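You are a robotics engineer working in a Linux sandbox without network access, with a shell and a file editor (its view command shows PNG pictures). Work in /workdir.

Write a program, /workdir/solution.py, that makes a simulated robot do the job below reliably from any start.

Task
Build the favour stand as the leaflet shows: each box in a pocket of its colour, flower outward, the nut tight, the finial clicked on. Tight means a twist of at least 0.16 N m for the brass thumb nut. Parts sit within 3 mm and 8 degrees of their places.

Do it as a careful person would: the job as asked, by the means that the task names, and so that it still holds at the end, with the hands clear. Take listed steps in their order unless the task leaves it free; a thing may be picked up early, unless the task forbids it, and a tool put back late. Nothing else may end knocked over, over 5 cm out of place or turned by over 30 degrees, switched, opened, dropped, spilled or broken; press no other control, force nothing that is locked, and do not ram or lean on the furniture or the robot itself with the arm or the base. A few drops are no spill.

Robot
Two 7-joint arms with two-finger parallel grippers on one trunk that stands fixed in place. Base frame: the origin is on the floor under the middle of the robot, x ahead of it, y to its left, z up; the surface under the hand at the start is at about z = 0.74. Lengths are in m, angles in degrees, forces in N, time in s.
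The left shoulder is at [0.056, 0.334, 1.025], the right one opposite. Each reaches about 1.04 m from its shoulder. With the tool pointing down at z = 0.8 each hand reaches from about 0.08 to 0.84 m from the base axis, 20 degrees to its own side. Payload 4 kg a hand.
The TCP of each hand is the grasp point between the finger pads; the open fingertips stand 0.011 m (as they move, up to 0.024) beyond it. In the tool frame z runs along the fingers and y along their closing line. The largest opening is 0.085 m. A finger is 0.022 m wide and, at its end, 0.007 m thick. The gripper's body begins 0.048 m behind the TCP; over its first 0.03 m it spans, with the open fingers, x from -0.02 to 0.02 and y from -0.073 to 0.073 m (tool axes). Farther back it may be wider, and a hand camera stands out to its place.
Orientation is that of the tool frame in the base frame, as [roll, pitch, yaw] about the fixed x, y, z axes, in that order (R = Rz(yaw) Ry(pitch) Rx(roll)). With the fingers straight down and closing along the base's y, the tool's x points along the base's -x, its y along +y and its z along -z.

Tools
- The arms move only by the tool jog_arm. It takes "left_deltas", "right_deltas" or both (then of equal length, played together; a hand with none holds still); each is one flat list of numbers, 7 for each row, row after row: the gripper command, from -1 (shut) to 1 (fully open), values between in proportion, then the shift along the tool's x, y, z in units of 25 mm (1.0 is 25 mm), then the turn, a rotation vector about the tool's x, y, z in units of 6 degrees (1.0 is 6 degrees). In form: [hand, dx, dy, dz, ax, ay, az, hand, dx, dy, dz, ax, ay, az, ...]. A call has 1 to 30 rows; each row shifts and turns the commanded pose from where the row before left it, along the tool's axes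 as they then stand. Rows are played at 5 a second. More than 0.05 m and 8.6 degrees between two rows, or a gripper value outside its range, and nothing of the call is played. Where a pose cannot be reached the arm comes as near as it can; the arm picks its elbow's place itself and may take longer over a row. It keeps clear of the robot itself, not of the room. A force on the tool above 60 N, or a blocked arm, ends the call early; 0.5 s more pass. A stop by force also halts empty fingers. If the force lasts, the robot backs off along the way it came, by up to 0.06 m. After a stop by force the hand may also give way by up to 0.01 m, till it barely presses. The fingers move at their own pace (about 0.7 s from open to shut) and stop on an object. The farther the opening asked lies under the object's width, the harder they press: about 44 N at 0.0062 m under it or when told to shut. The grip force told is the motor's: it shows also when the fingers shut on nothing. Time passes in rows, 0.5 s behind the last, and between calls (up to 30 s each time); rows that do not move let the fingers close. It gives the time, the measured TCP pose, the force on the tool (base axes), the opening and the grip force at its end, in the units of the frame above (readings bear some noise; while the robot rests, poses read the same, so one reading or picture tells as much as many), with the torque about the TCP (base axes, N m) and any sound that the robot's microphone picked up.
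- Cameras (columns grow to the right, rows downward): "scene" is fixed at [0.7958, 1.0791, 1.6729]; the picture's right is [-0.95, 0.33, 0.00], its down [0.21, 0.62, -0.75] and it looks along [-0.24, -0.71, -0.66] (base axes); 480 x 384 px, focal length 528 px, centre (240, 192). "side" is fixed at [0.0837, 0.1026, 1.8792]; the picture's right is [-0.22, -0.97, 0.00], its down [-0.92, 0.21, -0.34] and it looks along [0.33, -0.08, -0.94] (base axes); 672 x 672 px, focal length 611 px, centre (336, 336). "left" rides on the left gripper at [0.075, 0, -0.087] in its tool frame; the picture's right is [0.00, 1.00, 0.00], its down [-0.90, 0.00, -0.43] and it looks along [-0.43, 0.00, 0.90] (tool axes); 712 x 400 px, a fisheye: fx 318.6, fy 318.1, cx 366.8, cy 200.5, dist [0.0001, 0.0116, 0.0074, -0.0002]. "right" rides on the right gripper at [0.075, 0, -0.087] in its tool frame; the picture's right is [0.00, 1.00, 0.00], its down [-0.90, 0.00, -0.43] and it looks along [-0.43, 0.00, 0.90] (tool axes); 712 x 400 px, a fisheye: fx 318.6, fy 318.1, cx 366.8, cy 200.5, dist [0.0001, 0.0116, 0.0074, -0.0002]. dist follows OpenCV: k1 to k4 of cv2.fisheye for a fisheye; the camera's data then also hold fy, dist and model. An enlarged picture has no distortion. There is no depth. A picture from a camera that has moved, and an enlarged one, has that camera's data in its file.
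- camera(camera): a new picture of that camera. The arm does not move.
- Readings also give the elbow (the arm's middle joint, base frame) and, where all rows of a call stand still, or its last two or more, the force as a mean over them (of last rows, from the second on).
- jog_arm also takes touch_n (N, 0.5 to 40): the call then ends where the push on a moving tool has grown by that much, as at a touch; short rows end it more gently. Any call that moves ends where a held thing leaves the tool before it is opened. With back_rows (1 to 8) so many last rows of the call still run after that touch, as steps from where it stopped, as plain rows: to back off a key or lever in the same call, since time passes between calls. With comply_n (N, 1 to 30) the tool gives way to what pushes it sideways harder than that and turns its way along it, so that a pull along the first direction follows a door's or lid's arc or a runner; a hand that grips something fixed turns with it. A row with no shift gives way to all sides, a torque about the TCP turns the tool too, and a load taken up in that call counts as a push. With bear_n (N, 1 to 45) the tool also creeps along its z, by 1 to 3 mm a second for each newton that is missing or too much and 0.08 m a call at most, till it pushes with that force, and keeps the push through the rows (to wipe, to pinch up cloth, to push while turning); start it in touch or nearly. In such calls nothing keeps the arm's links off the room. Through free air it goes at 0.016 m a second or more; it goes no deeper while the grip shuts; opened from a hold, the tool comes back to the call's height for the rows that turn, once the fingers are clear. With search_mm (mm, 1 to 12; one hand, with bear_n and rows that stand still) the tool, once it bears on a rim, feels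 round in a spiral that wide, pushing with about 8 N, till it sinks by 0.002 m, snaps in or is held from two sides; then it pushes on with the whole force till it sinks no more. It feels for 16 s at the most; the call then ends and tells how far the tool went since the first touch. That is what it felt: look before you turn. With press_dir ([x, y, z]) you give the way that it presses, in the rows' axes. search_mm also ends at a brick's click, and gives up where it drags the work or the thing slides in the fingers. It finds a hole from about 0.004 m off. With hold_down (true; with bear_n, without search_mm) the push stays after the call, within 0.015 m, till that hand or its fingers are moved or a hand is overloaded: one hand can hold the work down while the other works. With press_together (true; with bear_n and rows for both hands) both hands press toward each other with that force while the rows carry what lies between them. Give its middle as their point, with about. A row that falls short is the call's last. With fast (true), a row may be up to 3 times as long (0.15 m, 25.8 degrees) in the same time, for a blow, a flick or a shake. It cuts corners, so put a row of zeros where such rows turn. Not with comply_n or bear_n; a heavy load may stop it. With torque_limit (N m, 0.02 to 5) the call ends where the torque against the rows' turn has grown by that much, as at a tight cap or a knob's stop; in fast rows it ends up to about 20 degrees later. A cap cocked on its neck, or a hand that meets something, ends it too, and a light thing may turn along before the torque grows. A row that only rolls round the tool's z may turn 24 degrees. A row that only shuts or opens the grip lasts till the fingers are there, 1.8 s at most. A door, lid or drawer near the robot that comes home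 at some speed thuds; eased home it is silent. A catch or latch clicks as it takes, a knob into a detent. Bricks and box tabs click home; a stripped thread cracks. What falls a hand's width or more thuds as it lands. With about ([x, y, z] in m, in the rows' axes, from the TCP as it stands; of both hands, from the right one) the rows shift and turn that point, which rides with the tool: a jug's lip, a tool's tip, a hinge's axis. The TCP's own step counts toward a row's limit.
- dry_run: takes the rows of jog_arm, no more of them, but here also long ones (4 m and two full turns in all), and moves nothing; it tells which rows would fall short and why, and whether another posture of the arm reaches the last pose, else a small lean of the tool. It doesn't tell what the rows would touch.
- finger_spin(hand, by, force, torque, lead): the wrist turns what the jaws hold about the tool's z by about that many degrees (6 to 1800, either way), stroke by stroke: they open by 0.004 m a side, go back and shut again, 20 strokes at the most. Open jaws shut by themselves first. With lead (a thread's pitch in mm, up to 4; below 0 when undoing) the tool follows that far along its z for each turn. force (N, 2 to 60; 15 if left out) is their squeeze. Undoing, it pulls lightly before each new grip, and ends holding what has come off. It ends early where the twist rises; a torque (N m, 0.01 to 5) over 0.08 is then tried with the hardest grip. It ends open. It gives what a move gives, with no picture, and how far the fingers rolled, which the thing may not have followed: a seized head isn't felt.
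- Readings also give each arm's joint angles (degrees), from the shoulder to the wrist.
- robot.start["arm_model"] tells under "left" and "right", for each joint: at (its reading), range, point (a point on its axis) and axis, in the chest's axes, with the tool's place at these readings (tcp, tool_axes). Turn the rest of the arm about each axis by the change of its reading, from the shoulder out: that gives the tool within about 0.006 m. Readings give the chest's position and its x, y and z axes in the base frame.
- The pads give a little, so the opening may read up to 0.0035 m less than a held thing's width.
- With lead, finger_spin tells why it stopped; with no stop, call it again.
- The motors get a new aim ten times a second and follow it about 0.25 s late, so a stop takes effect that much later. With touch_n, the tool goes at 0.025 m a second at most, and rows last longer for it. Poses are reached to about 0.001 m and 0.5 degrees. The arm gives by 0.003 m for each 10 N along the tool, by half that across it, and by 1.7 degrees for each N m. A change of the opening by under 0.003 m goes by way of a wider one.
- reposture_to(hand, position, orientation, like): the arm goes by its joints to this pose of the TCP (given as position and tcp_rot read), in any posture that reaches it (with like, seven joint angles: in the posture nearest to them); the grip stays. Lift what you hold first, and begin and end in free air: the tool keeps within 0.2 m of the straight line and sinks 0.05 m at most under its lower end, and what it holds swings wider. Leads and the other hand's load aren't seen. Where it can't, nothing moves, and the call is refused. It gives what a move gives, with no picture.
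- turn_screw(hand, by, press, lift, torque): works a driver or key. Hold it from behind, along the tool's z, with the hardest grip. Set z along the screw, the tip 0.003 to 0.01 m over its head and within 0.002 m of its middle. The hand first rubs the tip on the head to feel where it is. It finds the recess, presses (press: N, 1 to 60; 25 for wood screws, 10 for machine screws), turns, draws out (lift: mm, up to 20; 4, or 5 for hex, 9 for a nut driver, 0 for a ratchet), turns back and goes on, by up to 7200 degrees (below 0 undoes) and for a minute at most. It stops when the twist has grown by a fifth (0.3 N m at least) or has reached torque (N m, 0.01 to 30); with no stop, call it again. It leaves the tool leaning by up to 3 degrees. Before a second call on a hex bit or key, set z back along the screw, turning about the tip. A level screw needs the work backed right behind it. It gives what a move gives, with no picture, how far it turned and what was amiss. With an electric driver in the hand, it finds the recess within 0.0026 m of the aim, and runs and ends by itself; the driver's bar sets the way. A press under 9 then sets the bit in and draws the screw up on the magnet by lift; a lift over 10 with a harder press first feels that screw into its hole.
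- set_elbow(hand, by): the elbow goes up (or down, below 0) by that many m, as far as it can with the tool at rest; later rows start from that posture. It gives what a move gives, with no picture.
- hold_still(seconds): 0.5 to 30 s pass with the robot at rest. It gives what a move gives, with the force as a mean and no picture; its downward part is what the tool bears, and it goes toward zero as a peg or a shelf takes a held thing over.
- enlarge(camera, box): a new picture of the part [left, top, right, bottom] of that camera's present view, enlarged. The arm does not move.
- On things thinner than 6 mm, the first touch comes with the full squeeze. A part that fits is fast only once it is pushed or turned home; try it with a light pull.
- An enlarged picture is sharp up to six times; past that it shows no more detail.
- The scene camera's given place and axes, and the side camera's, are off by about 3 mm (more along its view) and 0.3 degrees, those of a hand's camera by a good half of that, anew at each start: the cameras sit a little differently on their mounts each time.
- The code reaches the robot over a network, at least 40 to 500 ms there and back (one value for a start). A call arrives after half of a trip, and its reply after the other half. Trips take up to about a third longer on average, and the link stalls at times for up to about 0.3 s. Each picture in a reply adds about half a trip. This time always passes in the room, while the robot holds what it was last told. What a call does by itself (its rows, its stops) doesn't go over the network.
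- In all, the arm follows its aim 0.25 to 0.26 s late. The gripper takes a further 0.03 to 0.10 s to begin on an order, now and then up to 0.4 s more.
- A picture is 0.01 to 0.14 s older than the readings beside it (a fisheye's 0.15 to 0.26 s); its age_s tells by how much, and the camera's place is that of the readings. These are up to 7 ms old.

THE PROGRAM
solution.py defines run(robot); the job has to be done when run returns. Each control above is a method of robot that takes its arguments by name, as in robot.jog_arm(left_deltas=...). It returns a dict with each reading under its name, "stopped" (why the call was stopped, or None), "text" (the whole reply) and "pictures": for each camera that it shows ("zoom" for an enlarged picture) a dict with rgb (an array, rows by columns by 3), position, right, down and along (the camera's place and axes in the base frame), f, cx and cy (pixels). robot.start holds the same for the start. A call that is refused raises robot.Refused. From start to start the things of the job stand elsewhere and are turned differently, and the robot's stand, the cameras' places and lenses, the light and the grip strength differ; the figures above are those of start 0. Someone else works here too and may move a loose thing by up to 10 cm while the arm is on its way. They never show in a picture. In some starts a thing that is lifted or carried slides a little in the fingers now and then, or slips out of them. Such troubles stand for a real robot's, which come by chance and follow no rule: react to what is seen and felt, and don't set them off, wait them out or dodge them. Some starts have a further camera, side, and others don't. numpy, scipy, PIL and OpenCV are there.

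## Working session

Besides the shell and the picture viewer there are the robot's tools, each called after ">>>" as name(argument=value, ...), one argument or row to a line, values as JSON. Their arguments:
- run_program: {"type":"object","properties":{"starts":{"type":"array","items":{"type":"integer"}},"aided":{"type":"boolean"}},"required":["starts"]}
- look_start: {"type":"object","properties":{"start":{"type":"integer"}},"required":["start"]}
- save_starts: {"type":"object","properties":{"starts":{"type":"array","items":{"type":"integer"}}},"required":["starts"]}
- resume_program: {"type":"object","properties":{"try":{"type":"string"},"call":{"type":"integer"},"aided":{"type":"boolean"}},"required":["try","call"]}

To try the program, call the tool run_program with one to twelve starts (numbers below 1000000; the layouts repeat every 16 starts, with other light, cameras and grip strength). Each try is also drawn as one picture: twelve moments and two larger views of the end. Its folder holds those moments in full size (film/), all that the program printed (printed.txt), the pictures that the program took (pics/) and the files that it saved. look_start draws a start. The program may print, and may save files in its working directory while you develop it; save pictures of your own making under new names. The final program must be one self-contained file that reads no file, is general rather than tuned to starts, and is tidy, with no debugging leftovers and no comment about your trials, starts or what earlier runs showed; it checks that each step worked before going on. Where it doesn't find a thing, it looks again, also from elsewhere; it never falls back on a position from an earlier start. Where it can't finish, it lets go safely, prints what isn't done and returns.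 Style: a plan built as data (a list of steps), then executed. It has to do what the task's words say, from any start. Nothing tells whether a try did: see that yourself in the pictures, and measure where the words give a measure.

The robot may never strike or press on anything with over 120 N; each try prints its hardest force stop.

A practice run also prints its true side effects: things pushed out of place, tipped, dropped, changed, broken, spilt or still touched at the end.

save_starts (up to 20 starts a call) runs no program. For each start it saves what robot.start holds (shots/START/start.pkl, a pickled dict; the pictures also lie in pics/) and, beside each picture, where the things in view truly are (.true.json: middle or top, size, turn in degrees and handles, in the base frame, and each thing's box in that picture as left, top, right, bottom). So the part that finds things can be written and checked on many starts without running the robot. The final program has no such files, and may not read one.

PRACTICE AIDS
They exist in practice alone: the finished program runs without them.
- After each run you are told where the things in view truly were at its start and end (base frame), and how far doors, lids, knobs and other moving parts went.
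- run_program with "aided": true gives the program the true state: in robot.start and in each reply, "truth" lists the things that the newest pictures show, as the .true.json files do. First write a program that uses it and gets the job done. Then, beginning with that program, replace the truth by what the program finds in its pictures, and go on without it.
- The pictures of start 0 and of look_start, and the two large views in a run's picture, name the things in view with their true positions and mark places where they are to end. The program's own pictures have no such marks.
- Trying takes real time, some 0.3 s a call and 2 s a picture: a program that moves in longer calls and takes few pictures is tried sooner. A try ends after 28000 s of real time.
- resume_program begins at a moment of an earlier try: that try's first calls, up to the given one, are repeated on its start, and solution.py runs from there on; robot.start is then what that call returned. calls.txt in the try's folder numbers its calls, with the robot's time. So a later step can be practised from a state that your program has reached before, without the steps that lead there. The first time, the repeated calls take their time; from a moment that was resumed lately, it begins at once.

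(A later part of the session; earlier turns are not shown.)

```bash
cd /workdir && ls src dev && wc -l src/* && cat dev/build.sh && ls runs | tail -30
```

```text
dev:
bench.py
build.sh
ctx
data.py
droptest.py
ed.py
eng.py
hooks.py
kin.py
lg
lib0.py
lib1.py
margins.py
mock.py
plantest.py
pp.sh
py
resume.py
rs.py
sb.py
vz.py
zm.py

src:
10_frames.py
20_parts.py
30_vision.py
35_finding.py
40_arm.py
50_planning.py
60_job.py
   127 src/10_frames.py
   286 src/20_parts.py
   265 src/30_vision.py
   305 src/35_finding.py
   256 src/40_arm.py
   136 src/50_planning.py
   718 src/60_job.py
  2093 total
#!/bin/bash
# build.sh [dev [extra.py]]
cd /workdir; cat src/[0-9]*.py > solution.py
if [ "$1" = dev ]; then cat dev/hooks.py >> solution.py; [ -n "$2" ] && cat $2 >> solution.py; fi
python -c "import ast;ast.parse(open('solution.py').read())" && wc -l solution.py
029_start1071
029_start43
030_start1006
030_start1009
030_start1021
030_start1034
030_start1048
030_start43
031_start1048
032_start1012
032_start1019
032_start1048
033_start1004
033_start1011
034_start2000
034_start2001
034_start2002
034_start2003
034_start2004
034_start2005
034_start2006
034_start2007
035_start2008
035_start2009
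035_start2010
035_start2011
035_start2012
035_start2013
035_start2014
035_start2015
```

```bash
cd /workdir && dev/ctx 035_start2008 "did not close" 25 25 2>&1 | cut -c1-220 | head -90
```

```text
813 LOOKOUT [0.0,0.0,0.0]
820 . 326 repo r [0.5978,-0.0699,1.0638] [-0.2,-0.1,0.2] 2 F [-0.1,0.2,-0.1] w 0.0458 7.8 
822 . 327 repo r [0.6621,-0.0408,0.9437] [0.5,0.1,0.1] 1 F [0.4,0.2,-0.8] w 0.0458 7.1 
822 fit upper tier 2 [92] d [-0.19,0.16,-0.0] [-0.0,-0.0,0.1] sup 0.97 40
822 hand pink box 93 [-0.5,0.3,-1.0] [0.1,0.5,-0.0] sup 1.0
823 . 330 jog_ r 2 [0.6619,-0.0416,0.9426] F [-0.1,-0.1,-0.4] w 0.0458 7.5 
828 . 331 jog_ r 11 {'touch_n': 4} [0.6625,-0.0411,0.8768] F [0.8,0.0,2.2] w 0.0458 7.5 STOP11 touch
828 LOWER True err [0.45,0.03,-0.78]
828 SEAT_LOAD True
829 . 332 jog_ r 1 [0.6625,-0.0411,0.8766] F [-0.2,0.2,-0.9] w 0.0572 0.1 
830 . 333 jog_ r 4 [0.662,-0.0503,0.9361] F [0.5,-0.4,0.5] w 0.0572 0.0 
830 fit pink box 1 [94] d [0.09,-0.93,-0.27] [-0.1,-0.4,-0.3] sup 0.95 19
830 CONFIRM pink box[0.662,-0.0401,0.8659]t0.2y175 misfit [1.0,0.5]
830 CHOOSE right pink box[0.802,-0.4679,0.7628]t0.0y-110 grasp 5 cost 3.4 open 0.062 -> [0.652,-0.151,0.843] True
833 . 335 repo r [0.5975,-0.0786,1.0555] [-0.2,-0.3,0.1] 2 F [0.5,-0.1,-0.3] w 0.0572 0.1 
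840 . 336 repo r [0.7846,-0.4613,0.833] [0.2,0.3,0.3] 1 F [-0.5,1.2,0.0] w 0.0572 0.1 
840 . 337 jog_ r 1 [0.7847,-0.4612,0.8328] F [0.1,0.4,-0.7] w 0.0618 0.1 
840 fit pink box 1 [95] d [-0.44,-0.43,0.27] [0.1,0.5,-0.5] sup 1.0 28
840 fit pink box 1 [95] d [-0.2,0.12,0.01] [0.0,0.0,0.1] sup 1.0 28
840 EXAMINE True pink box[0.8014,-0.4682,0.7629]t0.0y-110
842 . 339 jog_ r 2 [0.7883,-0.4633,0.8139] F [0.0,0.7,-1.0] w 0.0618 0.0 
844 . 340 jog_ r 3 {'touch_n': 5} [0.7982,-0.4671,0.7754] F [0.7,-0.1,-0.3] w 0.0618 0.0 
845 . 341 jog_ r 1 [0.7982,-0.4671,0.7756] F [-0.3,0.3,-0.7] w 0.0433 0.1 
846 . 342 jog_ r 1 [0.7982,-0.4671,0.7756] F [0.7,-0.8,0.6] w 0.0619 0.0 
848 . 343 jog_ r 5 [0.7838,-0.4609,0.8327] F [-1.3,-0.5,0.5] w 0.0619 0.1 
848 PRINT Looking again: the fingers did not close on the pink box as expected.
849 . 344 jog_ r 1 [0.7839,-0.4608,0.8329] F [-0.2,-0.1,-0.3] w 0.0735 0.1 
850 . 345 jog_ r 3 [0.7843,-0.4603,0.873] F [0.4,0.6,0.2] w 0.0727 0.0 
853 . 346 repo r [0.4937,-0.552,1.0503] [-0.3,-0.0,0.3] 0 F [-0.7,-0.5,-0.4] w 0.0733 0.1 
854 . 347 jog_ r 1 [0.4936,-0.552,1.0501] F [-0.3,0.4,0.6] w 0.085 0.0 
856 . 349 repo r [0.6546,-0.532,1.0494] [0.6,-0.0,-0.6] 0 F [-0.4,-0.7,-0.1] w 0.085 0.1 
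860 . 351 repo r [0.6441,-0.3822,1.0701] [0.1,-0.2,0.1] 1 F [-0.1,-0.1,-0.7] w 0.085 0.1 
866 . 353 repo r [0.5558,-0.2628,0.9886] [0.0,-0.5,-0.1] 2 F [0.6,0.2,0.2] w 0.085 0.0 
869 . 354 repo r [0.5841,-0.1915,1.0697] [0.1,0.5,-0.3] 3 F [0.3,0.0,-0.7] w 0.085 0.1 
874 . 356 repo r [0.5135,-0.2717,1.05] [-0.5,0.3,0.0] 0 F [-0.4,-0.7,0.2] w 0.085 0.1 
876 . 358 repo r [0.3598,-0.3602,1.0699] [-0.2,-0.2,-0.1] 0 F [0.4,0.0,0.0] w 0.085 0.2 
879 . 360 repo l [0.4937,0.3275,1.0493] [-0.3,-0.5,-0.7] 0 F [0.6,0.1,0.1] w 0.0572 0.0 
880 . 361 jog_ l 1 [0.4935,0.3277,1.0496] F [-0.4,-0.3,0.2] w 0.0852 0.1 
882 . 363 repo l [0.6546,0.3087,1.0495] [0.6,0.7,-0.5] 0 F [0.2,0.5,-1.1] w 0.0852 0.0 
886 . 365 repo l [0.644,0.1579,1.0703] [-0.0,-0.1,0.3] 1 F [0.5,-0.1,-0.1] w 0.0852 0.1 
889 . 367 repo l [0.584,-0.0317,1.0692] [-0.0,0.3,-0.8] 1 F [0.0,0.0,-0.4] w 0.0852 0.1 
892 . 369 repo l [0.5142,0.0485,1.0502] [0.2,0.5,0.2] 0 F [-0.3,-0.6,-0.2] w 0.0852 0.0 
896 . 371 repo l [0.3602,0.3604,1.0703] [0.2,0.4,0.3] 0 F [0.4,0.0,0.4] w 0.0852 0.1 
896 fit base 15 [..] d [-0.19,-0.1,0.0] [0.0,0.0,-0.1] sup 0.93 1337
896 fit upper tier 3 [..] d [0.27,0.28,0.0] [-0.0,-0.0,-0.1] sup 0.98 478
896 FOUND 3 pink box[0.8644,-0.4549,0.7629]t0.0y-111 pink box[0.3745,-0.0797,0.7689]t19.2y103 finial[0.3889,-0.1384,0.7633]t0.0y98
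896 CHOOSE right pink box[0.8644,-0.4549,0.7629]t0.0y-111 grasp 9 cost 5.1 open 0.062 -> [0.601,-0.09,0.843] True
906 . 373 repo r [0.8275,-0.4409,0.8232] [-0.0,0.1,-0.4] 1 F [-0.9,0.7,-0.4] w 0.085 0.0 
907 . 374 jog_ r 1 [0.8275,-0.441,0.8236] F [0.1,-0.2,0.6] w 0.0621 0.1 
907 fit pink box 1 [108] d [-1.07,-0.28,0.3] [-0.2,-0.8,-0.2] sup 1.0 28
907 fit pink box 1 [108] d [0.35,-0.04,0.01] [-0.0,-0.0,0.1] sup 1.0 28
```

```bash
cd /workdir && wc -c src/* && cat src/10_frames.py src/20_parts.py
```

```text
  4596 src/10_frames.py
 13501 src/20_parts.py
 13172 src/30_vision.py
 15725 src/35_finding.py
 12661 src/40_arm.py
  6038 src/50_planning.py
 35832 src/60_job.py
101525 total
"""Builds the favour stand as its leaflet shows.

The hand cameras survey the table, and models of the parts are fitted to the pictures. For each
step of PLAN a planner picks a part, an arm and a grasp that are free of collisions. The part is
looked at before it is gripped, in the hand and once it is seated; whatever turns out otherwise
than expected is looked for and done again.

Lengths are in metres and angles in degrees; a pose is a 4 x 4 matrix in the robot's base frame.
"""
import itertools
from collections import Counter, namedtuple
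from contextlib import suppress
from copy import copy
from dataclasses import dataclass
from functools import lru_cache, partial
from operator import itemgetter

import cv2
import numpy as np
from numpy.linalg import inv, norm
from scipy.ndimage import maximum_filter
from scipy.spatial import ConvexHull
from scipy.spatial.transform import Rotation


class Surprise(Exception):
    """Things are not as they were believed to be: look again and retry."""


# ---------------------------------------------------------------------------- geometry

def unit(vectors):
    return vectors / (norm(vectors, axis=-1, keepdims=True) + 1e-12)


def ramp(values, low, high):
    return np.clip((values - low) / (high - low), 0, 1)


def frame(position=(0, 0, 0), rotation=np.eye(3)):
    pose = np.eye(4)
    pose[:3, :3], pose[:3, 3] = rotation, position
    return pose


def shift(x=0.0, y=0.0, z=0.0):
    return frame((x, y, z))


def turn(axis, degrees):
    return frame(rotation=Rotation.from_euler(axis, degrees, degrees=True).as_matrix())


def twist(step):
    """The pose for a shift and a rotation vector (in radians)."""
    return frame(step[:3], Rotation.from_rotvec(step[3:6]).as_matrix())


def apply(pose, points):
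    return np.asarray(points) @ pose[:3, :3].T + pose[:3, 3]


def angle(a, b):
    return np.degrees(np.arccos(np.clip(np.dot(unit(a), unit(b)), -1, 1)))


def rotation_between(a, b):
    """The rotation vector, in degrees and in the axes of pose a, that turns it into pose b."""
    return Rotation.from_matrix(a[:3, :3].T @ b[:3, :3]).as_rotvec(degrees=True)


def circle(radius, z, count=24):
    around = np.arange(count) * 2 * np.pi / count
    return np.column_stack([radius * np.cos(around), radius * np.sin(around), np.full(count, z)])


class Solid:
    """A convex body, given by its corners."""

    def __init__(self, corners, planes=None):
        self.corners = np.asarray(corners, float)
        if planes is None:
            planes = np.unique(ConvexHull(self.corners).equations.round(6), axis=0)
        self.planes = planes
        self.centre = (self.corners.min(0) + self.corners.max(0)) / 2
        self.half = self.corners.max(0) - self.centre
        self.radius = norm(self.corners - self.centre, axis=1).max()

    def at(self, pose):
        normals = self.planes[:, :3] @ pose[:3, :3].T
        offsets = self.planes[:, 3] - normals @ pose[:3, 3]
        return Solid(apply(pose, self.corners), np.column_stack([normals, offsets]))

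    def distance(self, points):
        """At least how far the points lie outside."""
        to_faces = (points @ self.planes[:, :3].T + self.planes[:, 3]).max(-1)
        to_bounds = norm((abs(points - self.centre) - self.half).clip(min=0), axis=-1)
        return np.where(to_faces > 0, np.maximum(to_faces, to_bounds), to_faces)

    def hides(self, eye, points, margin):
        """Which of the points it hides from the eye, if it is grown by the margin."""
        rate = (points - eye) @ self.planes[:, :3].T + 1e-12
        crossing = (margin - self.planes[:, 3] - self.planes[:, :3] @ eye) / rate
        enter = np.where(rate < 0, crossing, 0).max(-1).clip(min=0)
        return enter < np.where(rate > 0, crossing, 1).min(-1).clip(max=1)

    def skin(self, spacing=0.012):
        """Points spread over the surface."""
        points = []
        for a, b, c in self.corners[ConvexHull(self.corners).simplices]:
            n = int(np.ceil(max(norm(b - a), norm(c - a), norm(c - b)) / spacing * 2))
            points += [a + (i * (b - a) + j * (c - a)) / n
                       for i in range(n + 1) for j in range(n + 1 - i)]
        points = np.array(points)
        kept = np.unique(np.round(points / spacing), axis=0, return_index=True)[1]
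        return np.vstack([self.corners, points[kept]])


def block(x, y, z):
    return Solid(list(itertools.product(x, y, z)))


def lathe(*profile, count=24):
    """A body of revolution from (radius, height) pairs."""
    return Solid(np.vstack([circle(radius, z, count) for radius, z in profile]))


# ---------------------------------------------------------------------------- the gripper

DOWN = np.diag([-1.0, 1, -1, 1])
OPEN = 0.085
IN_HAND = 0.155  # what is nearer to the hand's camera lies between the fingers


def fingertip(opening):
    """How far the fingertips stand beyond the TCP."""
    return np.sqrt(0.057 ** 2 - (opening / 2 - 0.0055) ** 2) - 0.033


@lru_cache(maxsize=None)
def fingers(opening):
    half, tip = opening / 2, fingertip(opening)
    knuckle = block((-0.014, 0.014), (half, half + 0.033), (tip - 0.055, tip - 0.041))
    links = block((-0.02, 0.02), (0.01, half + 0.031), (-0.09, -0.07))
    finger = [block((-0.011, 0.011), (half, half + 0.007), (tip - 0.041, tip)),
              block((-0.0075, 0.0075), (half, half + 0.014), (tip - 0.041, tip - 0.007)),
              Solid(np.vstack([knuckle.corners, links.corners]))]
    palm = block((-0.02, 0.02), (-0.042, 0.042), (-0.095, -0.048))
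    return finger + [solid.at(turn("z", 180)) for solid in finger] + [palm]


@lru_cache(maxsize=None)
def hand_skin(opening):
    housings = [lathe((0.04, -0.16), (0.04, -0.095), count=12),
                block((-0.056, -0.03), (-0.016, 0.016), (-0.123, -0.08)),
                block((0.03, 0.098), (-0.014, 0.014), (-0.125, -0.082)),
                block((0.03, 0.08), (-0.046, 0.046), (-0.175, -0.138))]
    return np.vstack([solid.skin() for solid in fingers(opening) + housings])


# The tool's pose in the part's frame, the part's width there, and how little the grasp is liked.
Grasp = namedtuple("Grasp", "pose width cost")


def grasp(point, beyond, width, pitch, side=np.eye(4), cost=0.0):
    """A grasp from above whose fingertips end that far beyond a point of the part.

    A positive pitch brings the camera over the part; side turns the whole grasp.
    """
    approach = shift(*point) @ side @ DOWN @ turn("y", pitch)
    return Grasp(approach @ shift(z=beyond - fingertip(width)), width, cost)


# ---------------------------------------------------------------------------- the parts

# Points on edges that a camera can see, with each edge's direction and its outer side.
# On the inner side the picture shows the given colour.
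Edges = namedtuple("Edges", "colour points tangents outward")


def only(edges, chosen):
    return Edges(edges.colour, *(array[chosen] for array in edges[1:]))


def outline(colour, solid, eye):
    rays, count = solid.corners - eye, 56 if norm(solid.centre - eye) < IN_HAND else 28
    axis = unit(solid.centre - eye)
    across = np.linalg.svd(axis[None])[2][1:]
    flat = (rays @ across.T) / (rays @ axis)[:, None]
    hull = cv2.convexHull(flat.astype(np.float32) * 1000, returnPoints=False).ravel()
    hull = np.append(hull, hull[0])
    run = np.append(0, np.cumsum(norm(np.diff(flat[hull], axis=0), axis=1)))
    place = np.interp((np.arange(count) + 0.5) / count * run[-1], run, np.arange(len(run)))
    side, part = place.astype(int), place[:, None] % 1
    first, last = solid.corners[hull[side]], solid.corners[hull[side + 1]]
    points = first + part * (last - first)
    return Edges(colour, points, unit(last - first), points - solid.centre)


def rim(colour, radius, z, count=20):
    """The edge of a hole, with the colour round it."""
    inward = -circle(1, 0, count)
    return Edges(colour, circle(radius, z, count), np.cross([0, 0, 1], inward), inward)


def rectangle(colour, pose, half, eye, lip=(0, 0)):
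    """The edges of a flat rectangle, or of a lip (out, up) round it where that hides them."""
    eye, sides = apply(inv(pose), eye), []
    for index, outward in enumerate(circle(1, 0, 4)):
        tangent, reach = np.cross([0, 0, 1], outward), half[index % 2]
        middle = outward * reach
        if (eye @ outward - reach) * lip[1] > eye[2] * lip[0]:
            middle = outward * (reach + lip[0]) + [0, 0, lip[1]]
        sides += [(middle + tangent * half[1 - index % 2] * along, tangent, outward)
                  for along in (-0.6, -0.2, 0.2, 0.6)]
    points, tangents, outward = np.array(sides).transpose(1, 0, 2) @ pose[:3, :3].T
    return Edges(colour, points + pose[:3, 3], tangents, outward)


def yaws(step):
    return [turn("z", degrees) for degrees in range(0, 360, step)]


class Kind:
    """A kind of part. Its frame has the origin under its middle and z up, as it is built in."""

    turns = [np.eye(4)]  # turns about its z that leave it the same
    flips = [np.eye(4)]  # other turns that leave it the same
    rests = [np.eye(4)]  # the ways in which it can lie, the best first
    rough_grasps = []    # good enough to move it about, but not to seat it
    squeeze = 0.01       # how far under its width the fingers are sent
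    bevel = 0.0002       # how vague its edges are
    standoff = 0.0       # how far its origin is above what it stands on
    is_round = False

    def __init__(self, name, colour, solids):
        self.name, self.colour, self.solids = name, colour, solids
        self.patches = [(colour, solid) for solid in solids]
        self.skin = np.vstack([solid.skin() for solid in solids])
        self.height = self.skin[:, 2].max()
        self.middle = np.array([0, 0, self.height / 2])
        self.radius = norm(self.skin - self.middle, axis=1).max()

    def edges(self, eye):
        found = []
        for solid in self.solids:
            edges = outline(self.colour, solid, eye)
            free = np.ones(len(edges.points), bool)
            for other in self.solids:
                if other is not solid:
                    free &= ~other.hides(eye, 2 * edges.points - eye, 0.0005)
            found.append(only(edges, free))
        return found


class Box(Kind):
    """A prism whose ridge runs along y; its flower is on the slope that faces x."""

    squeeze = 0.0033
    rests = [np.eye(4), turn("y", 110), turn("x", 90)]
    flower = shift(0.0085, 0, 0.023) @ turn("y", 70)
    lip = block((-0.0195, 0.0195), (-0.0255, 0.0255), (0, 0.0035))

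    def __init__(self, colour):
        corners = [(x * sign, y, z) for x, z in ((0.0168, 0), (0.0003, 0.0457))
                   for sign in (-1, 1) for y in (-0.0226, 0.0226)]
        super().__init__(f"{colour} box", colour, [Solid(corners)])
        self.grasps = [grasp((0, 0, 0.023), 0.009, 0.046, pitch, side, abs(pitch) / 10)
                       for side in yaws(180)
                       for pitch in (0, 7, -7, 11, -11, 15, -15, 23, -23, 33, -33, 45)]
        self.grasps += [grasp((0, 0, 0.0135), 0, 0.046, pitch, side, 8)
                        for side in yaws(180) for pitch in (55, 63)]
        # Across the slopes, where the fingertips' lowest corners touch.
        self.rough_grasps = [grasp((0, 0, 0.008 + 0.008 * abs(np.sin(np.radians(pitch)))), 0,
                                   0.0282 + 0.002 * abs(np.sin(np.radians(pitch))), pitch, side, 12)
                             for side in yaws(90)[1::2] for pitch in (0, 20, -20, 35, -35, 50, -50)]
        # For a box that has fallen on a slope, and for one that stands on an end.
        self.rough_grasps += [grasp((0, 0, 0.0135), 0.004, 0.046, pitch, side, 20)
                              for side in yaws(180) for pitch in (-130, -110, -90, 90, 110, 130)]
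        self.rough_grasps += [grasp((0, 0, 0.006), 0, 0.0336, pitch, side, 20)
                              for side in yaws(90)[1::2] for pitch in (-115, -90, -70, 70, 90, 115)]


class Tube(Kind):
    turns, is_round, squeeze = yaws(20), True, 0.0045
    rests = [np.eye(4), turn("y", 90)]
    bore, chamfer = 0.00925, 0.001

    def __init__(self, name, length):
        super().__init__(name, "wood", [lathe((0.016, 0), (0.016, length), count=32)])
        self.flips = [np.eye(4), shift(z=length) @ turn("y", 180)]
        # With the first grasp the camera looks down the bore.
        self.grasps = [grasp((0, 0, length - 0.012), beyond, 0.032, pitch, cost=cost)
                       for pitch, beyond, cost in ((41, 0.011, 0), (62, 0.006, 4), (0, 0.011, 6))]
        self.rough_grasps = [grasp((0, 0, z), 0.007, 0.032, pitch, cost=10)
                             for z in (length - 0.008, length / 2) for pitch in (-115, -90, -62, 90, 115)]
        self.rough_grasps += [grasp(self.middle, 0.007, length, 0, turn("x", 90), 14)]

    def edges(self, eye):
        found = [edges._replace(colour="sheen") for edges in super().edges(eye)]
        near, far = sorted((self.chamfer, self.height - self.chamfer), key=lambda z: abs(z - eye[2]))
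        if unit(eye - [0, 0, near])[2] * np.sign(near - far) > 0.25:
            mouth, way_out = rim("wood", self.bore, near), rim("dark", self.bore, far, 32)
            rays = way_out.points - eye
            at_mouth = eye + rays * (near - eye[2]) / rays[:, 2:]
            found += [mouth, only(way_out, norm(at_mouth[:, :2], axis=1) < self.bore - 0.001)]
        return found


class Nut(Kind):
    """A twelve-sided knob; the low boss on which it stands is left out."""

    turns, is_round, bevel, standoff = yaws(30), True, 0.0008, 0.002
    flips = [np.eye(4), shift(z=0.01) @ turn("y", 180)]
    rests = [np.eye(4), turn("y", 90) @ turn("z", 15)]

    def __init__(self):
        super().__init__("nut", "brass", [lathe((0.0148, 0), (0.0153, 0.0006), (0.0153, 0.0094),
                                                (0.0148, 0.01), count=12)])
        # The first grasp is for turning it; with the last one the camera looks down the bore.
        self.grasps = [grasp((0, 0, tip), 0, 0.0296, pitch, turn("z", 15), cost)
                       for tip, pitch, cost in ((0.001, 0, 8), (0.004, 18, 4), (0.006, 30, 0))]
        self.rough_grasps = [grasp((0, 0, 0.0125), 0.0055, 0.0296, pitch, turn("z", 15), 10)
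                             for pitch in (-45, 45)]
        self.rough_grasps += [grasp((0, 0, 0.005), 0.005, 0.0296, pitch, turn("z", 15), 20)
                              for pitch in (-90, 90)]

    def edges(self, eye):
        """Seen steeply or in the hand its sides mirror the room, and only the end face stands out."""
        end, edge = (self.height, self.height - 0.0005) if eye[2] > self.middle[2] else (0, 0.0005)
        if norm(eye[:2]) - 0.015 > 0.445 * abs(eye[2] - self.middle[2]) and norm(eye) > IN_HAND:
            return super().edges(eye) + [rim("brass", 0.0039, end, 12)]
        outward = apply(turn("z", 15), circle(1, 0, 12)).repeat(3, axis=0)
        along = np.cross([0, 0, 1], outward)
        points = 0.0146 * outward + along * np.tile([[-0.0025], [0], [0.0025]], (12, 1)) + [0, 0, edge]
        return [Edges("brass", points, along, outward)]


class Finial(Kind):
    turns, is_round, bevel = yaws(20), True, 0.0005
    rests = [np.eye(4), turn("y", 80), turn("y", 110), turn("y", 150)]

    def __init__(self):
        neck = lathe((0.009, 0), (0.009, 0.012))
        head = lathe((0.0095, 0.011), (0.0127, 0.0155), (0.0128, 0.023), (0.008, 0.0275),
                     (0.002, 0.0305))
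        super().__init__("finial", "pink", [neck, head])
        self.grasps = [grasp((0, 0, 0.019), beyond, 0.025, pitch, cost=pitch / 8)
                       for pitch, beyond in ((0, 0.009), (22, 0.007), (45, 0.004), (62, 0.003))]
        self.rough_grasps = [grasp((0, 0, 0.019), 0.003, 0.025, sign * pitch, cost=10 + pitch / 20)
                             for pitch in (55, 80, 110, 140) for sign in (-1, 1)]


class Plate(Kind):
    """A white disc with a ring of coloured pockets."""

    turns = yaws(90)

    def __init__(self, name, colours, ring, floor, solids):
        super().__init__(name, "white", solids)
        self.floor = floor
        self.pockets = [(colour, yaw @ shift(ring, 0, floor))
                        for colour, yaw in zip(colours, yaws(360 // len(colours)))]
        patch = block((-0.017, 0.017), (-0.023, 0.023), (-0.0005, 0))
        self.patches = [(colour, patch.at(pose)) for colour, pose in self.pockets]

    def edges(self, eye):
        return [rectangle(colour, pose, (0.017, 0.023), eye, lip=(0.0015, 0.0035))
                for colour, pose in self.pockets]


class Tier(Plate):
    def __init__(self):
        hub = lathe((0.015, 0), (0.015, 0.026))
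        super().__init__("upper tier", ["pink"] * 4, 0.056, 0.006,
                         [lathe((0.084, 0), (0.084, 0.006)), hub])
        self.grasps = [grasp((0, 0, 0.019), 0.003, 0.03, pitch, side, abs(pitch - 38) / 5)
                       for pitch in (38, 0) for side in yaws(15)[:6]]


BLUE, MINT, PINK = Box("blue"), Box("mint"), Box("pink")
PILLAR, COLLAR = Tube("long pillar", 0.075), Tube("short collar", 0.04)
TIER, NUT, FINIAL = Tier(), Nut(), Finial()
SHOULDER, STUD_TOP = 0.152, 0.1805  # heights on the base's rod
BASE = Plate("base", ["blue", "mint"] * 4, 0.103, 0.014,
             [lathe((0.131, 0), (0.131, 0.014)), block((-0.006, 0.006), (-0.006, 0.006), (0, STUD_TOP))])
KIT = {BASE: 1, TIER: 1, BLUE: 4, MINT: 4, PINK: 4, FINIAL: 1, NUT: 1, PILLAR: 1, COLLAR: 1}


@dataclass(eq=False)
class Thing:
    """A part as it is believed to lie."""

    kind: Kind
    pose: np.ndarray
    built: bool = False

    @property
    def middle(self):
        return apply(self.pose, self.kind.middle)

    @property
    def solids(self):
        return [solid.at(self.pose) for solid in self.kind.solids]

    @property
    def screen(self):
        """What hides some of its own edges: a plate's rod or hub, or the lip of a box's pocket."""
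        if isinstance(self.kind, Plate):
            return self.solids[1:]
        return [Box.lip.at(self.pose)] if self.built and isinstance(self.kind, Box) else []
```

```bash
cd /workdir && cat src/30_vision.py
```

```text
# ---------------------------------------------------------------------------- pictures

TABLE_TOP, BOARD_TOP = 0.74, 0.748
BOARD_HALF = np.array([0.16, 0.44])

# How much a pixel has each colour, from its brightness and its red and blue relative to white.
COLOURS = {
    "blue": lambda light, red, blue: ramp(blue - 0.5 * red.clip(min=0), 0.04, 0.21),
    "mint": lambda light, red, blue: ramp(-red - blue.clip(min=0), 0.02, 0.16),
    "pink": lambda light, red, blue: ramp(np.minimum(red + blue, 1.3 * red), 0.08, 0.3),
    "board": lambda light, red, blue: ramp(-blue, 0.04, 0.12),
    "wood": lambda light, red, blue: ramp(-blue, 0.18, 0.29),
    "sheen": lambda light, red, blue: 2.5 * ramp(-blue, 0, 0.28),  # wood, also where it mirrors the table
    "brass": lambda light, red, blue: ramp(-blue, 0.35, 0.8),
    "dark": lambda light, red, blue: -2 * light,
}


class Camera:
    """What has been learnt about a hand camera."""

    def __init__(self, picture, tool):
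        u, _, v = np.linalg.svd(np.column_stack([picture[axis] for axis in ("right", "down", "along")]))
        self.mount = inv(tool) @ frame(picture["position"], u @ v)  # its pose in the tool's frame
        self.white = np.zeros(2)
        self.dazzled = False  # if so, paper looks paler than it is, and plain white tells nothing


class View:
    """A picture from a hand, with the parts of the robot that stand in its way."""

    def __init__(self, picture, camera, tool, screen):
        self.picture, self.camera, self.tool, self.screen = picture, camera, tool, screen
        self.tone = np.log(cv2.GaussianBlur(picture["rgb"].astype(np.float32), (0, 0), 0.6) + 8)
        self.tint = cv2.GaussianBlur(self.tone[..., ::2] - self.tone[..., 1:2], (0, 0), 0.6)
        self.size = np.array(self.tone.shape[1::-1])
        self.clipped = (picture["rgb"].min(2) > 248).astype(np.float32)
        self.masks = {}

    @property
    def pose(self):
        return self.tool @ self.camera.mount

    @property
    def eye(self):
        return self.pose[:3, 3]

    def pixel_size(self, point):
        return norm(point - self.eye) / self.picture["f"]

    def project(self, points):
        picture, pose = self.picture, self.pose
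        local = (points - pose[:3, 3]) @ pose[:3, :3]
        if picture.get("model") == "fisheye":
            radius = np.hypot(local[..., 0], local[..., 1]) + 1e-9
            off_axis = np.arctan2(radius, local[..., 2])
            bent = off_axis * np.polyval([*picture["dist"][::-1], 1], off_axis ** 2)
            scale = np.where(off_axis < 1.08, bent, 9) / radius
        else:
            scale = 1 / np.maximum(local[..., 2], 1e-4)
        focal = np.array([picture["f"], picture.get("fy", picture["f"])])
        return local[..., :2] * scale[..., None] * focal + [picture["cx"] - 0.5, picture["cy"] - 0.5]

    def mask(self, colour):
        if colour not in self.masks:
            red, blue = np.moveaxis(self.tint - self.camera.white, -1, 0)
            red = np.where(self.tone[..., 0] > 5.43, red.clip(min=0), red)  # where it is clipped
            gain = 2 if self.camera.dazzled and colour in ("blue", "mint", "pink") else 1
            self.masks[colour] = COLOURS[colour](self.tone[..., 1], gain * red, gain * blue).astype(np.float32)
        return self.masks[colour]

    def sees(self, points, solids=()):
        """Which points are in the picture, and neither behind the robot nor behind the solids."""
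        pixels, eye = self.project(points), self.eye
        seen = np.all((pixels > 2) & (pixels < self.size - 3), axis=-1)
        middle = points.mean(0)
        ray, spread = unit(middle - eye), norm(points - middle, axis=1).max() + 0.003
        for solid in (*self.screen, *solids):
            offset = solid.centre - eye
            if offset @ offset - (offset @ ray) ** 2 < (solid.radius + spread) ** 2:
                seen &= ~solid.hides(eye, points, 0.0012)
        return seen

    def is_legible(self, points):
        return self.camera.dazzled * sample(self.clipped, self.project(points)[None])[0] < 0.5

    def paint(self, solids, grow):
        """A picture that is 1 where the solids are, grown by so many pixels."""
        image = np.zeros(self.tone.shape[:2], np.uint8)
        for solid in solids:
            pixels = self.project(solid.corners if solid.radius < 0.04 else solid.skin(0.03))
            pixels = pixels[np.all(abs(pixels - self.size / 2) < self.size, axis=1)]
            if len(pixels):
                cv2.fillConvexPoly(image, cv2.convexHull(pixels.round().astype(np.int32)), 1)
        return cv2.dilate(image, np.ones((2 * grow + 1,) * 2, np.uint8))

    @property
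    def clear(self):
        """A picture that is 1 where the room is seen."""
        if "clear" not in self.masks:
            rows, columns = np.indices(self.tone.shape[:2])
            lit = np.hypot(columns - self.picture["cx"], rows - self.picture["cy"])
            free = (lit < 1.1 * self.picture["f"]) & (self.paint(self.screen, 2) == 0)
            self.masks["clear"] = free.astype(np.float32)
        return self.masks["clear"]


def sample(image, pixels):
    """The image at an array (rows, columns, 2) of pixel positions; 0 outside."""
    return cv2.remap(image, pixels.astype(np.float32), None, cv2.INTER_LINEAR)


def grid(xs, ys, z):
    return np.stack(np.broadcast_arrays(xs[:, None], ys[None, :], z), axis=-1)


def balance_white(views):
    """Sets a camera's white from the table: the commonest tint there that is not far from grey."""
    points = grid(np.arange(0.3, 0.9, 0.005), np.arange(-0.55, 0.55, 0.005), TABLE_TOP)
    bins, counts = np.arange(-0.3025, 0.3, 0.005), 0.01
    for view in views:
        pixels = view.project(points)
        tone = sample(view.tone, pixels)
        usable = (sample(view.clear, pixels) > 0.99) & (tone.min(-1) > 4.4) & (tone.max(-1) < 5.55)
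        counts += np.histogram2d(*sample(view.tint, pixels)[usable].T, (bins, bins))[0]
        view.masks.clear()
    tints = grid(bins[1:], bins[1:], 0)[..., :2] - 0.0025
    likely = cv2.GaussianBlur(counts, (0, 0), 3) * np.exp(-0.5 * (norm(tints, axis=2) / 0.1) ** 2)
    views[0].camera.white = tints[np.unravel_index(likely.argmax(), likely.shape)]
    views[0].camera.dazzled = np.mean([view.clipped.mean() for view in views]) > 0.45


# ---------------------------------------------------------------------------- fitting models

STEP = -np.arange(-4, 5) * np.exp(-np.arange(-4, 5) ** 2 / 8)
STEP /= STEP[STEP > 0].sum()

# For each point of a model's edges: the normal, how far along it the picture has that edge,
# how distinct it is there, the size of a pixel, and by about how much all edges may seem to lie
# outside their places, which is one more unknown of a fit.
Matches = namedtuple("Matches", "points normals offsets contrast pixel bloom")


def match_edges(thing, view, solids, reach):
    """Looks for the edges of a thing within reach of where they should be."""
    eye, rotation = view.eye, thing.pose[:3, :3]
    edges = thing.kind.edges(apply(inv(thing.pose), eye))
    colours = np.concatenate([[group.colour] * len(group.points) for group in edges])
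    points, tangents, outward = (np.vstack([group[i] for group in edges]) @ rotation.T
                                 for i in (1, 2, 3))
    points += thing.pose[:3, 3]
    seen = view.sees(points, solids)
    for depth in (0.0012, 0.003):
        seen &= view.is_legible(points - depth * unit(outward))
    if seen.sum() < 4:
        return None
    colours, points = colours[seen], points[seen]
    normals = unit(np.cross(tangents[seen], points - eye))
    normals *= np.sign(np.sum(normals * outward[seen], axis=1))[:, None]
    pixel = view.pixel_size(thing.middle)
    reach = max(reach, 2 * pixel)
    offsets = np.arange(-16, 17) * max(reach / 8, 0.5 * pixel)
    start = view.project(points)
    rate = (view.project(points + 1e-4 * normals) - start) / 1e-4
    pixels = start[:, None] + offsets[:, None] * rate[:, None]

    def steps(profiles):
        return np.lib.stride_tricks.sliding_window_view(profiles, len(STEP), axis=1) @ STEP

    profiles = np.zeros(pixels.shape[:2])
    for colour in set(colours):
        profiles[colours == colour] = sample(view.mask(colour), pixels[colours == colour])
    change = norm(steps(sample(view.tone, pixels)), axis=2)
    strength = np.tanh(steps(profiles).clip(min=0)) + 0.5 * change / (change + 0.3)
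    offsets, rows = offsets[4:-4], np.arange(len(points))
    best = np.argmax((strength * np.exp(-0.5 * (offsets / reach) ** 2))[:, 1:-1], axis=1) + 1
    before, peak, after = (strength[rows, best + i] for i in (-1, 0, 1))
    between = np.clip((after - before) / np.maximum(4 * peak - 2 * before - 2 * after, 1e-6), -1, 1)
    return Matches(points, normals, offsets[best] + between * (offsets[1] - offsets[0]), peak,
                   *np.outer([pixel, np.hypot(0.3 * pixel, thing.kind.bevel)], np.ones(len(points))))


def slopes(matches, axes):
    """How the edge points move along their normals with a small twist in the given axes."""
    normals = matches.normals @ axes[:3, :3]
    return np.hstack([normals, np.cross(apply(inv(axes), matches.points), normals)])


def weights(matches, reach):
    noise = np.hypot(0.8 * matches.pixel, 0.0002)
    misfit = matches.offsets / np.maximum(noise, reach / 2.5)
    return ramp(matches.contrast, 0.1, 0.7) / (1 + misfit ** 2) ** 2 / noise ** 2


def support(matches):
    """The share of the edge points that the pictures confirm, weighted by how well they show."""
    close = abs(matches.offsets) < np.hypot(1.2 * matches.pixel, 0.0007)
    return np.average(close * ramp(matches.contrast, 0.15, 0.45), weights=1 / matches.pixel)


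def stiffness(shifts, turns):
    return 1 / np.array([*shifts, *np.radians(turns)]) ** 2


# The rigid motion that was found, how well the pictures then agree, and from how many edge points.
Fit = namedtuple("Fit", "motion support count")
COARSE, FINE = (0.008, 0.005, 0.003, 0.002, 0.001), (0.003, 0.002, 0.001, 0.0006)


def fit(things, views, others, axes, shifts, turns, reaches=COARSE):
    """Moves things, as one body, till their edges lie on those in the pictures.

    shifts and turns tell how far off the things are expected to be, along and about the axes.
    """
    prior = np.append(stiffness(shifts, turns), 1)
    step, motion, matches = np.zeros(7), np.eye(4), None
    solids = [solid for thing in others for solid in thing.solids]
    for reach in (*reaches, reaches[-1]):
        moved = [Thing(thing.kind, motion @ thing.pose, thing.built) for thing in things]
        bodies = [(thing, solid) for thing in moved for solid in thing.solids]
        screens = [solid for thing in moved for solid in thing.screen]
        found = []
        for thing in moved:
            hiding = solids + screens + [solid for other, solid in bodies if other is not thing]
            found += filter(None, (match_edges(thing, view, hiding, reach) for view in views))
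        if not found:
            return Fit(np.eye(4), 0.0, 0)
        matches = Matches(*map(np.concatenate, zip(*found)))
        jacobian = np.column_stack([slopes(matches, axes), matches.bloom])
        matches = matches._replace(offsets=matches.offsets - step[6] * matches.bloom)
        for scale in (2.5, 1):
            weighted = jacobian.T * weights(matches, reach * scale)
            change = np.linalg.solve(weighted @ jacobian + np.diag(prior),
                                     weighted @ matches.offsets - prior * step)
            matches = matches._replace(offsets=matches.offsets - jacobian @ change)
            step += change
        motion = axes @ twist(step) @ inv(axes)
    return Fit(motion, support(matches), len(matches.points))


def calibrate(base, views):
    """Finds the base and the true mounts of the cameras together, from views all round it."""
    cameras = list({view.camera: None for view in views})
    prior = np.concatenate([stiffness([0.01, 0.01, 1e-5], [0.05, 0.05, 5])]
                           + [stiffness([0.0014, 0.0014, 0.0025], [0.2] * 3)] * len(cameras) + [[1]])
    axes, mounts, step = base.pose, [camera.mount for camera in cameras], np.zeros(len(prior))
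    for reach in (0.005, 0.003, *FINE):
        normal, gradient = np.diag(prior), -prior * step
        for view in views:
            matches = match_edges(base, view, base.screen, reach)
            if matches:
                matches = matches._replace(offsets=matches.offsets - step[-1] * matches.bloom)
                jacobian = np.zeros((len(matches.points), len(prior)))
                first = 6 + 6 * cameras.index(view.camera)
                jacobian[:, :6], jacobian[:, -1] = slopes(matches, axes), matches.bloom
                jacobian[:, first:first + 6] = -slopes(matches, view.pose)
                weighted = jacobian.T * weights(matches, reach)
                normal += weighted @ jacobian
                gradient += weighted @ matches.offsets
        step += np.linalg.solve(normal, gradient)
        base.pose = axes @ twist(step)
        for camera, mount, own in zip(cameras, mounts, step[6:-1].reshape(-1, 6)):
            camera.mount = mount @ twist(own)
```

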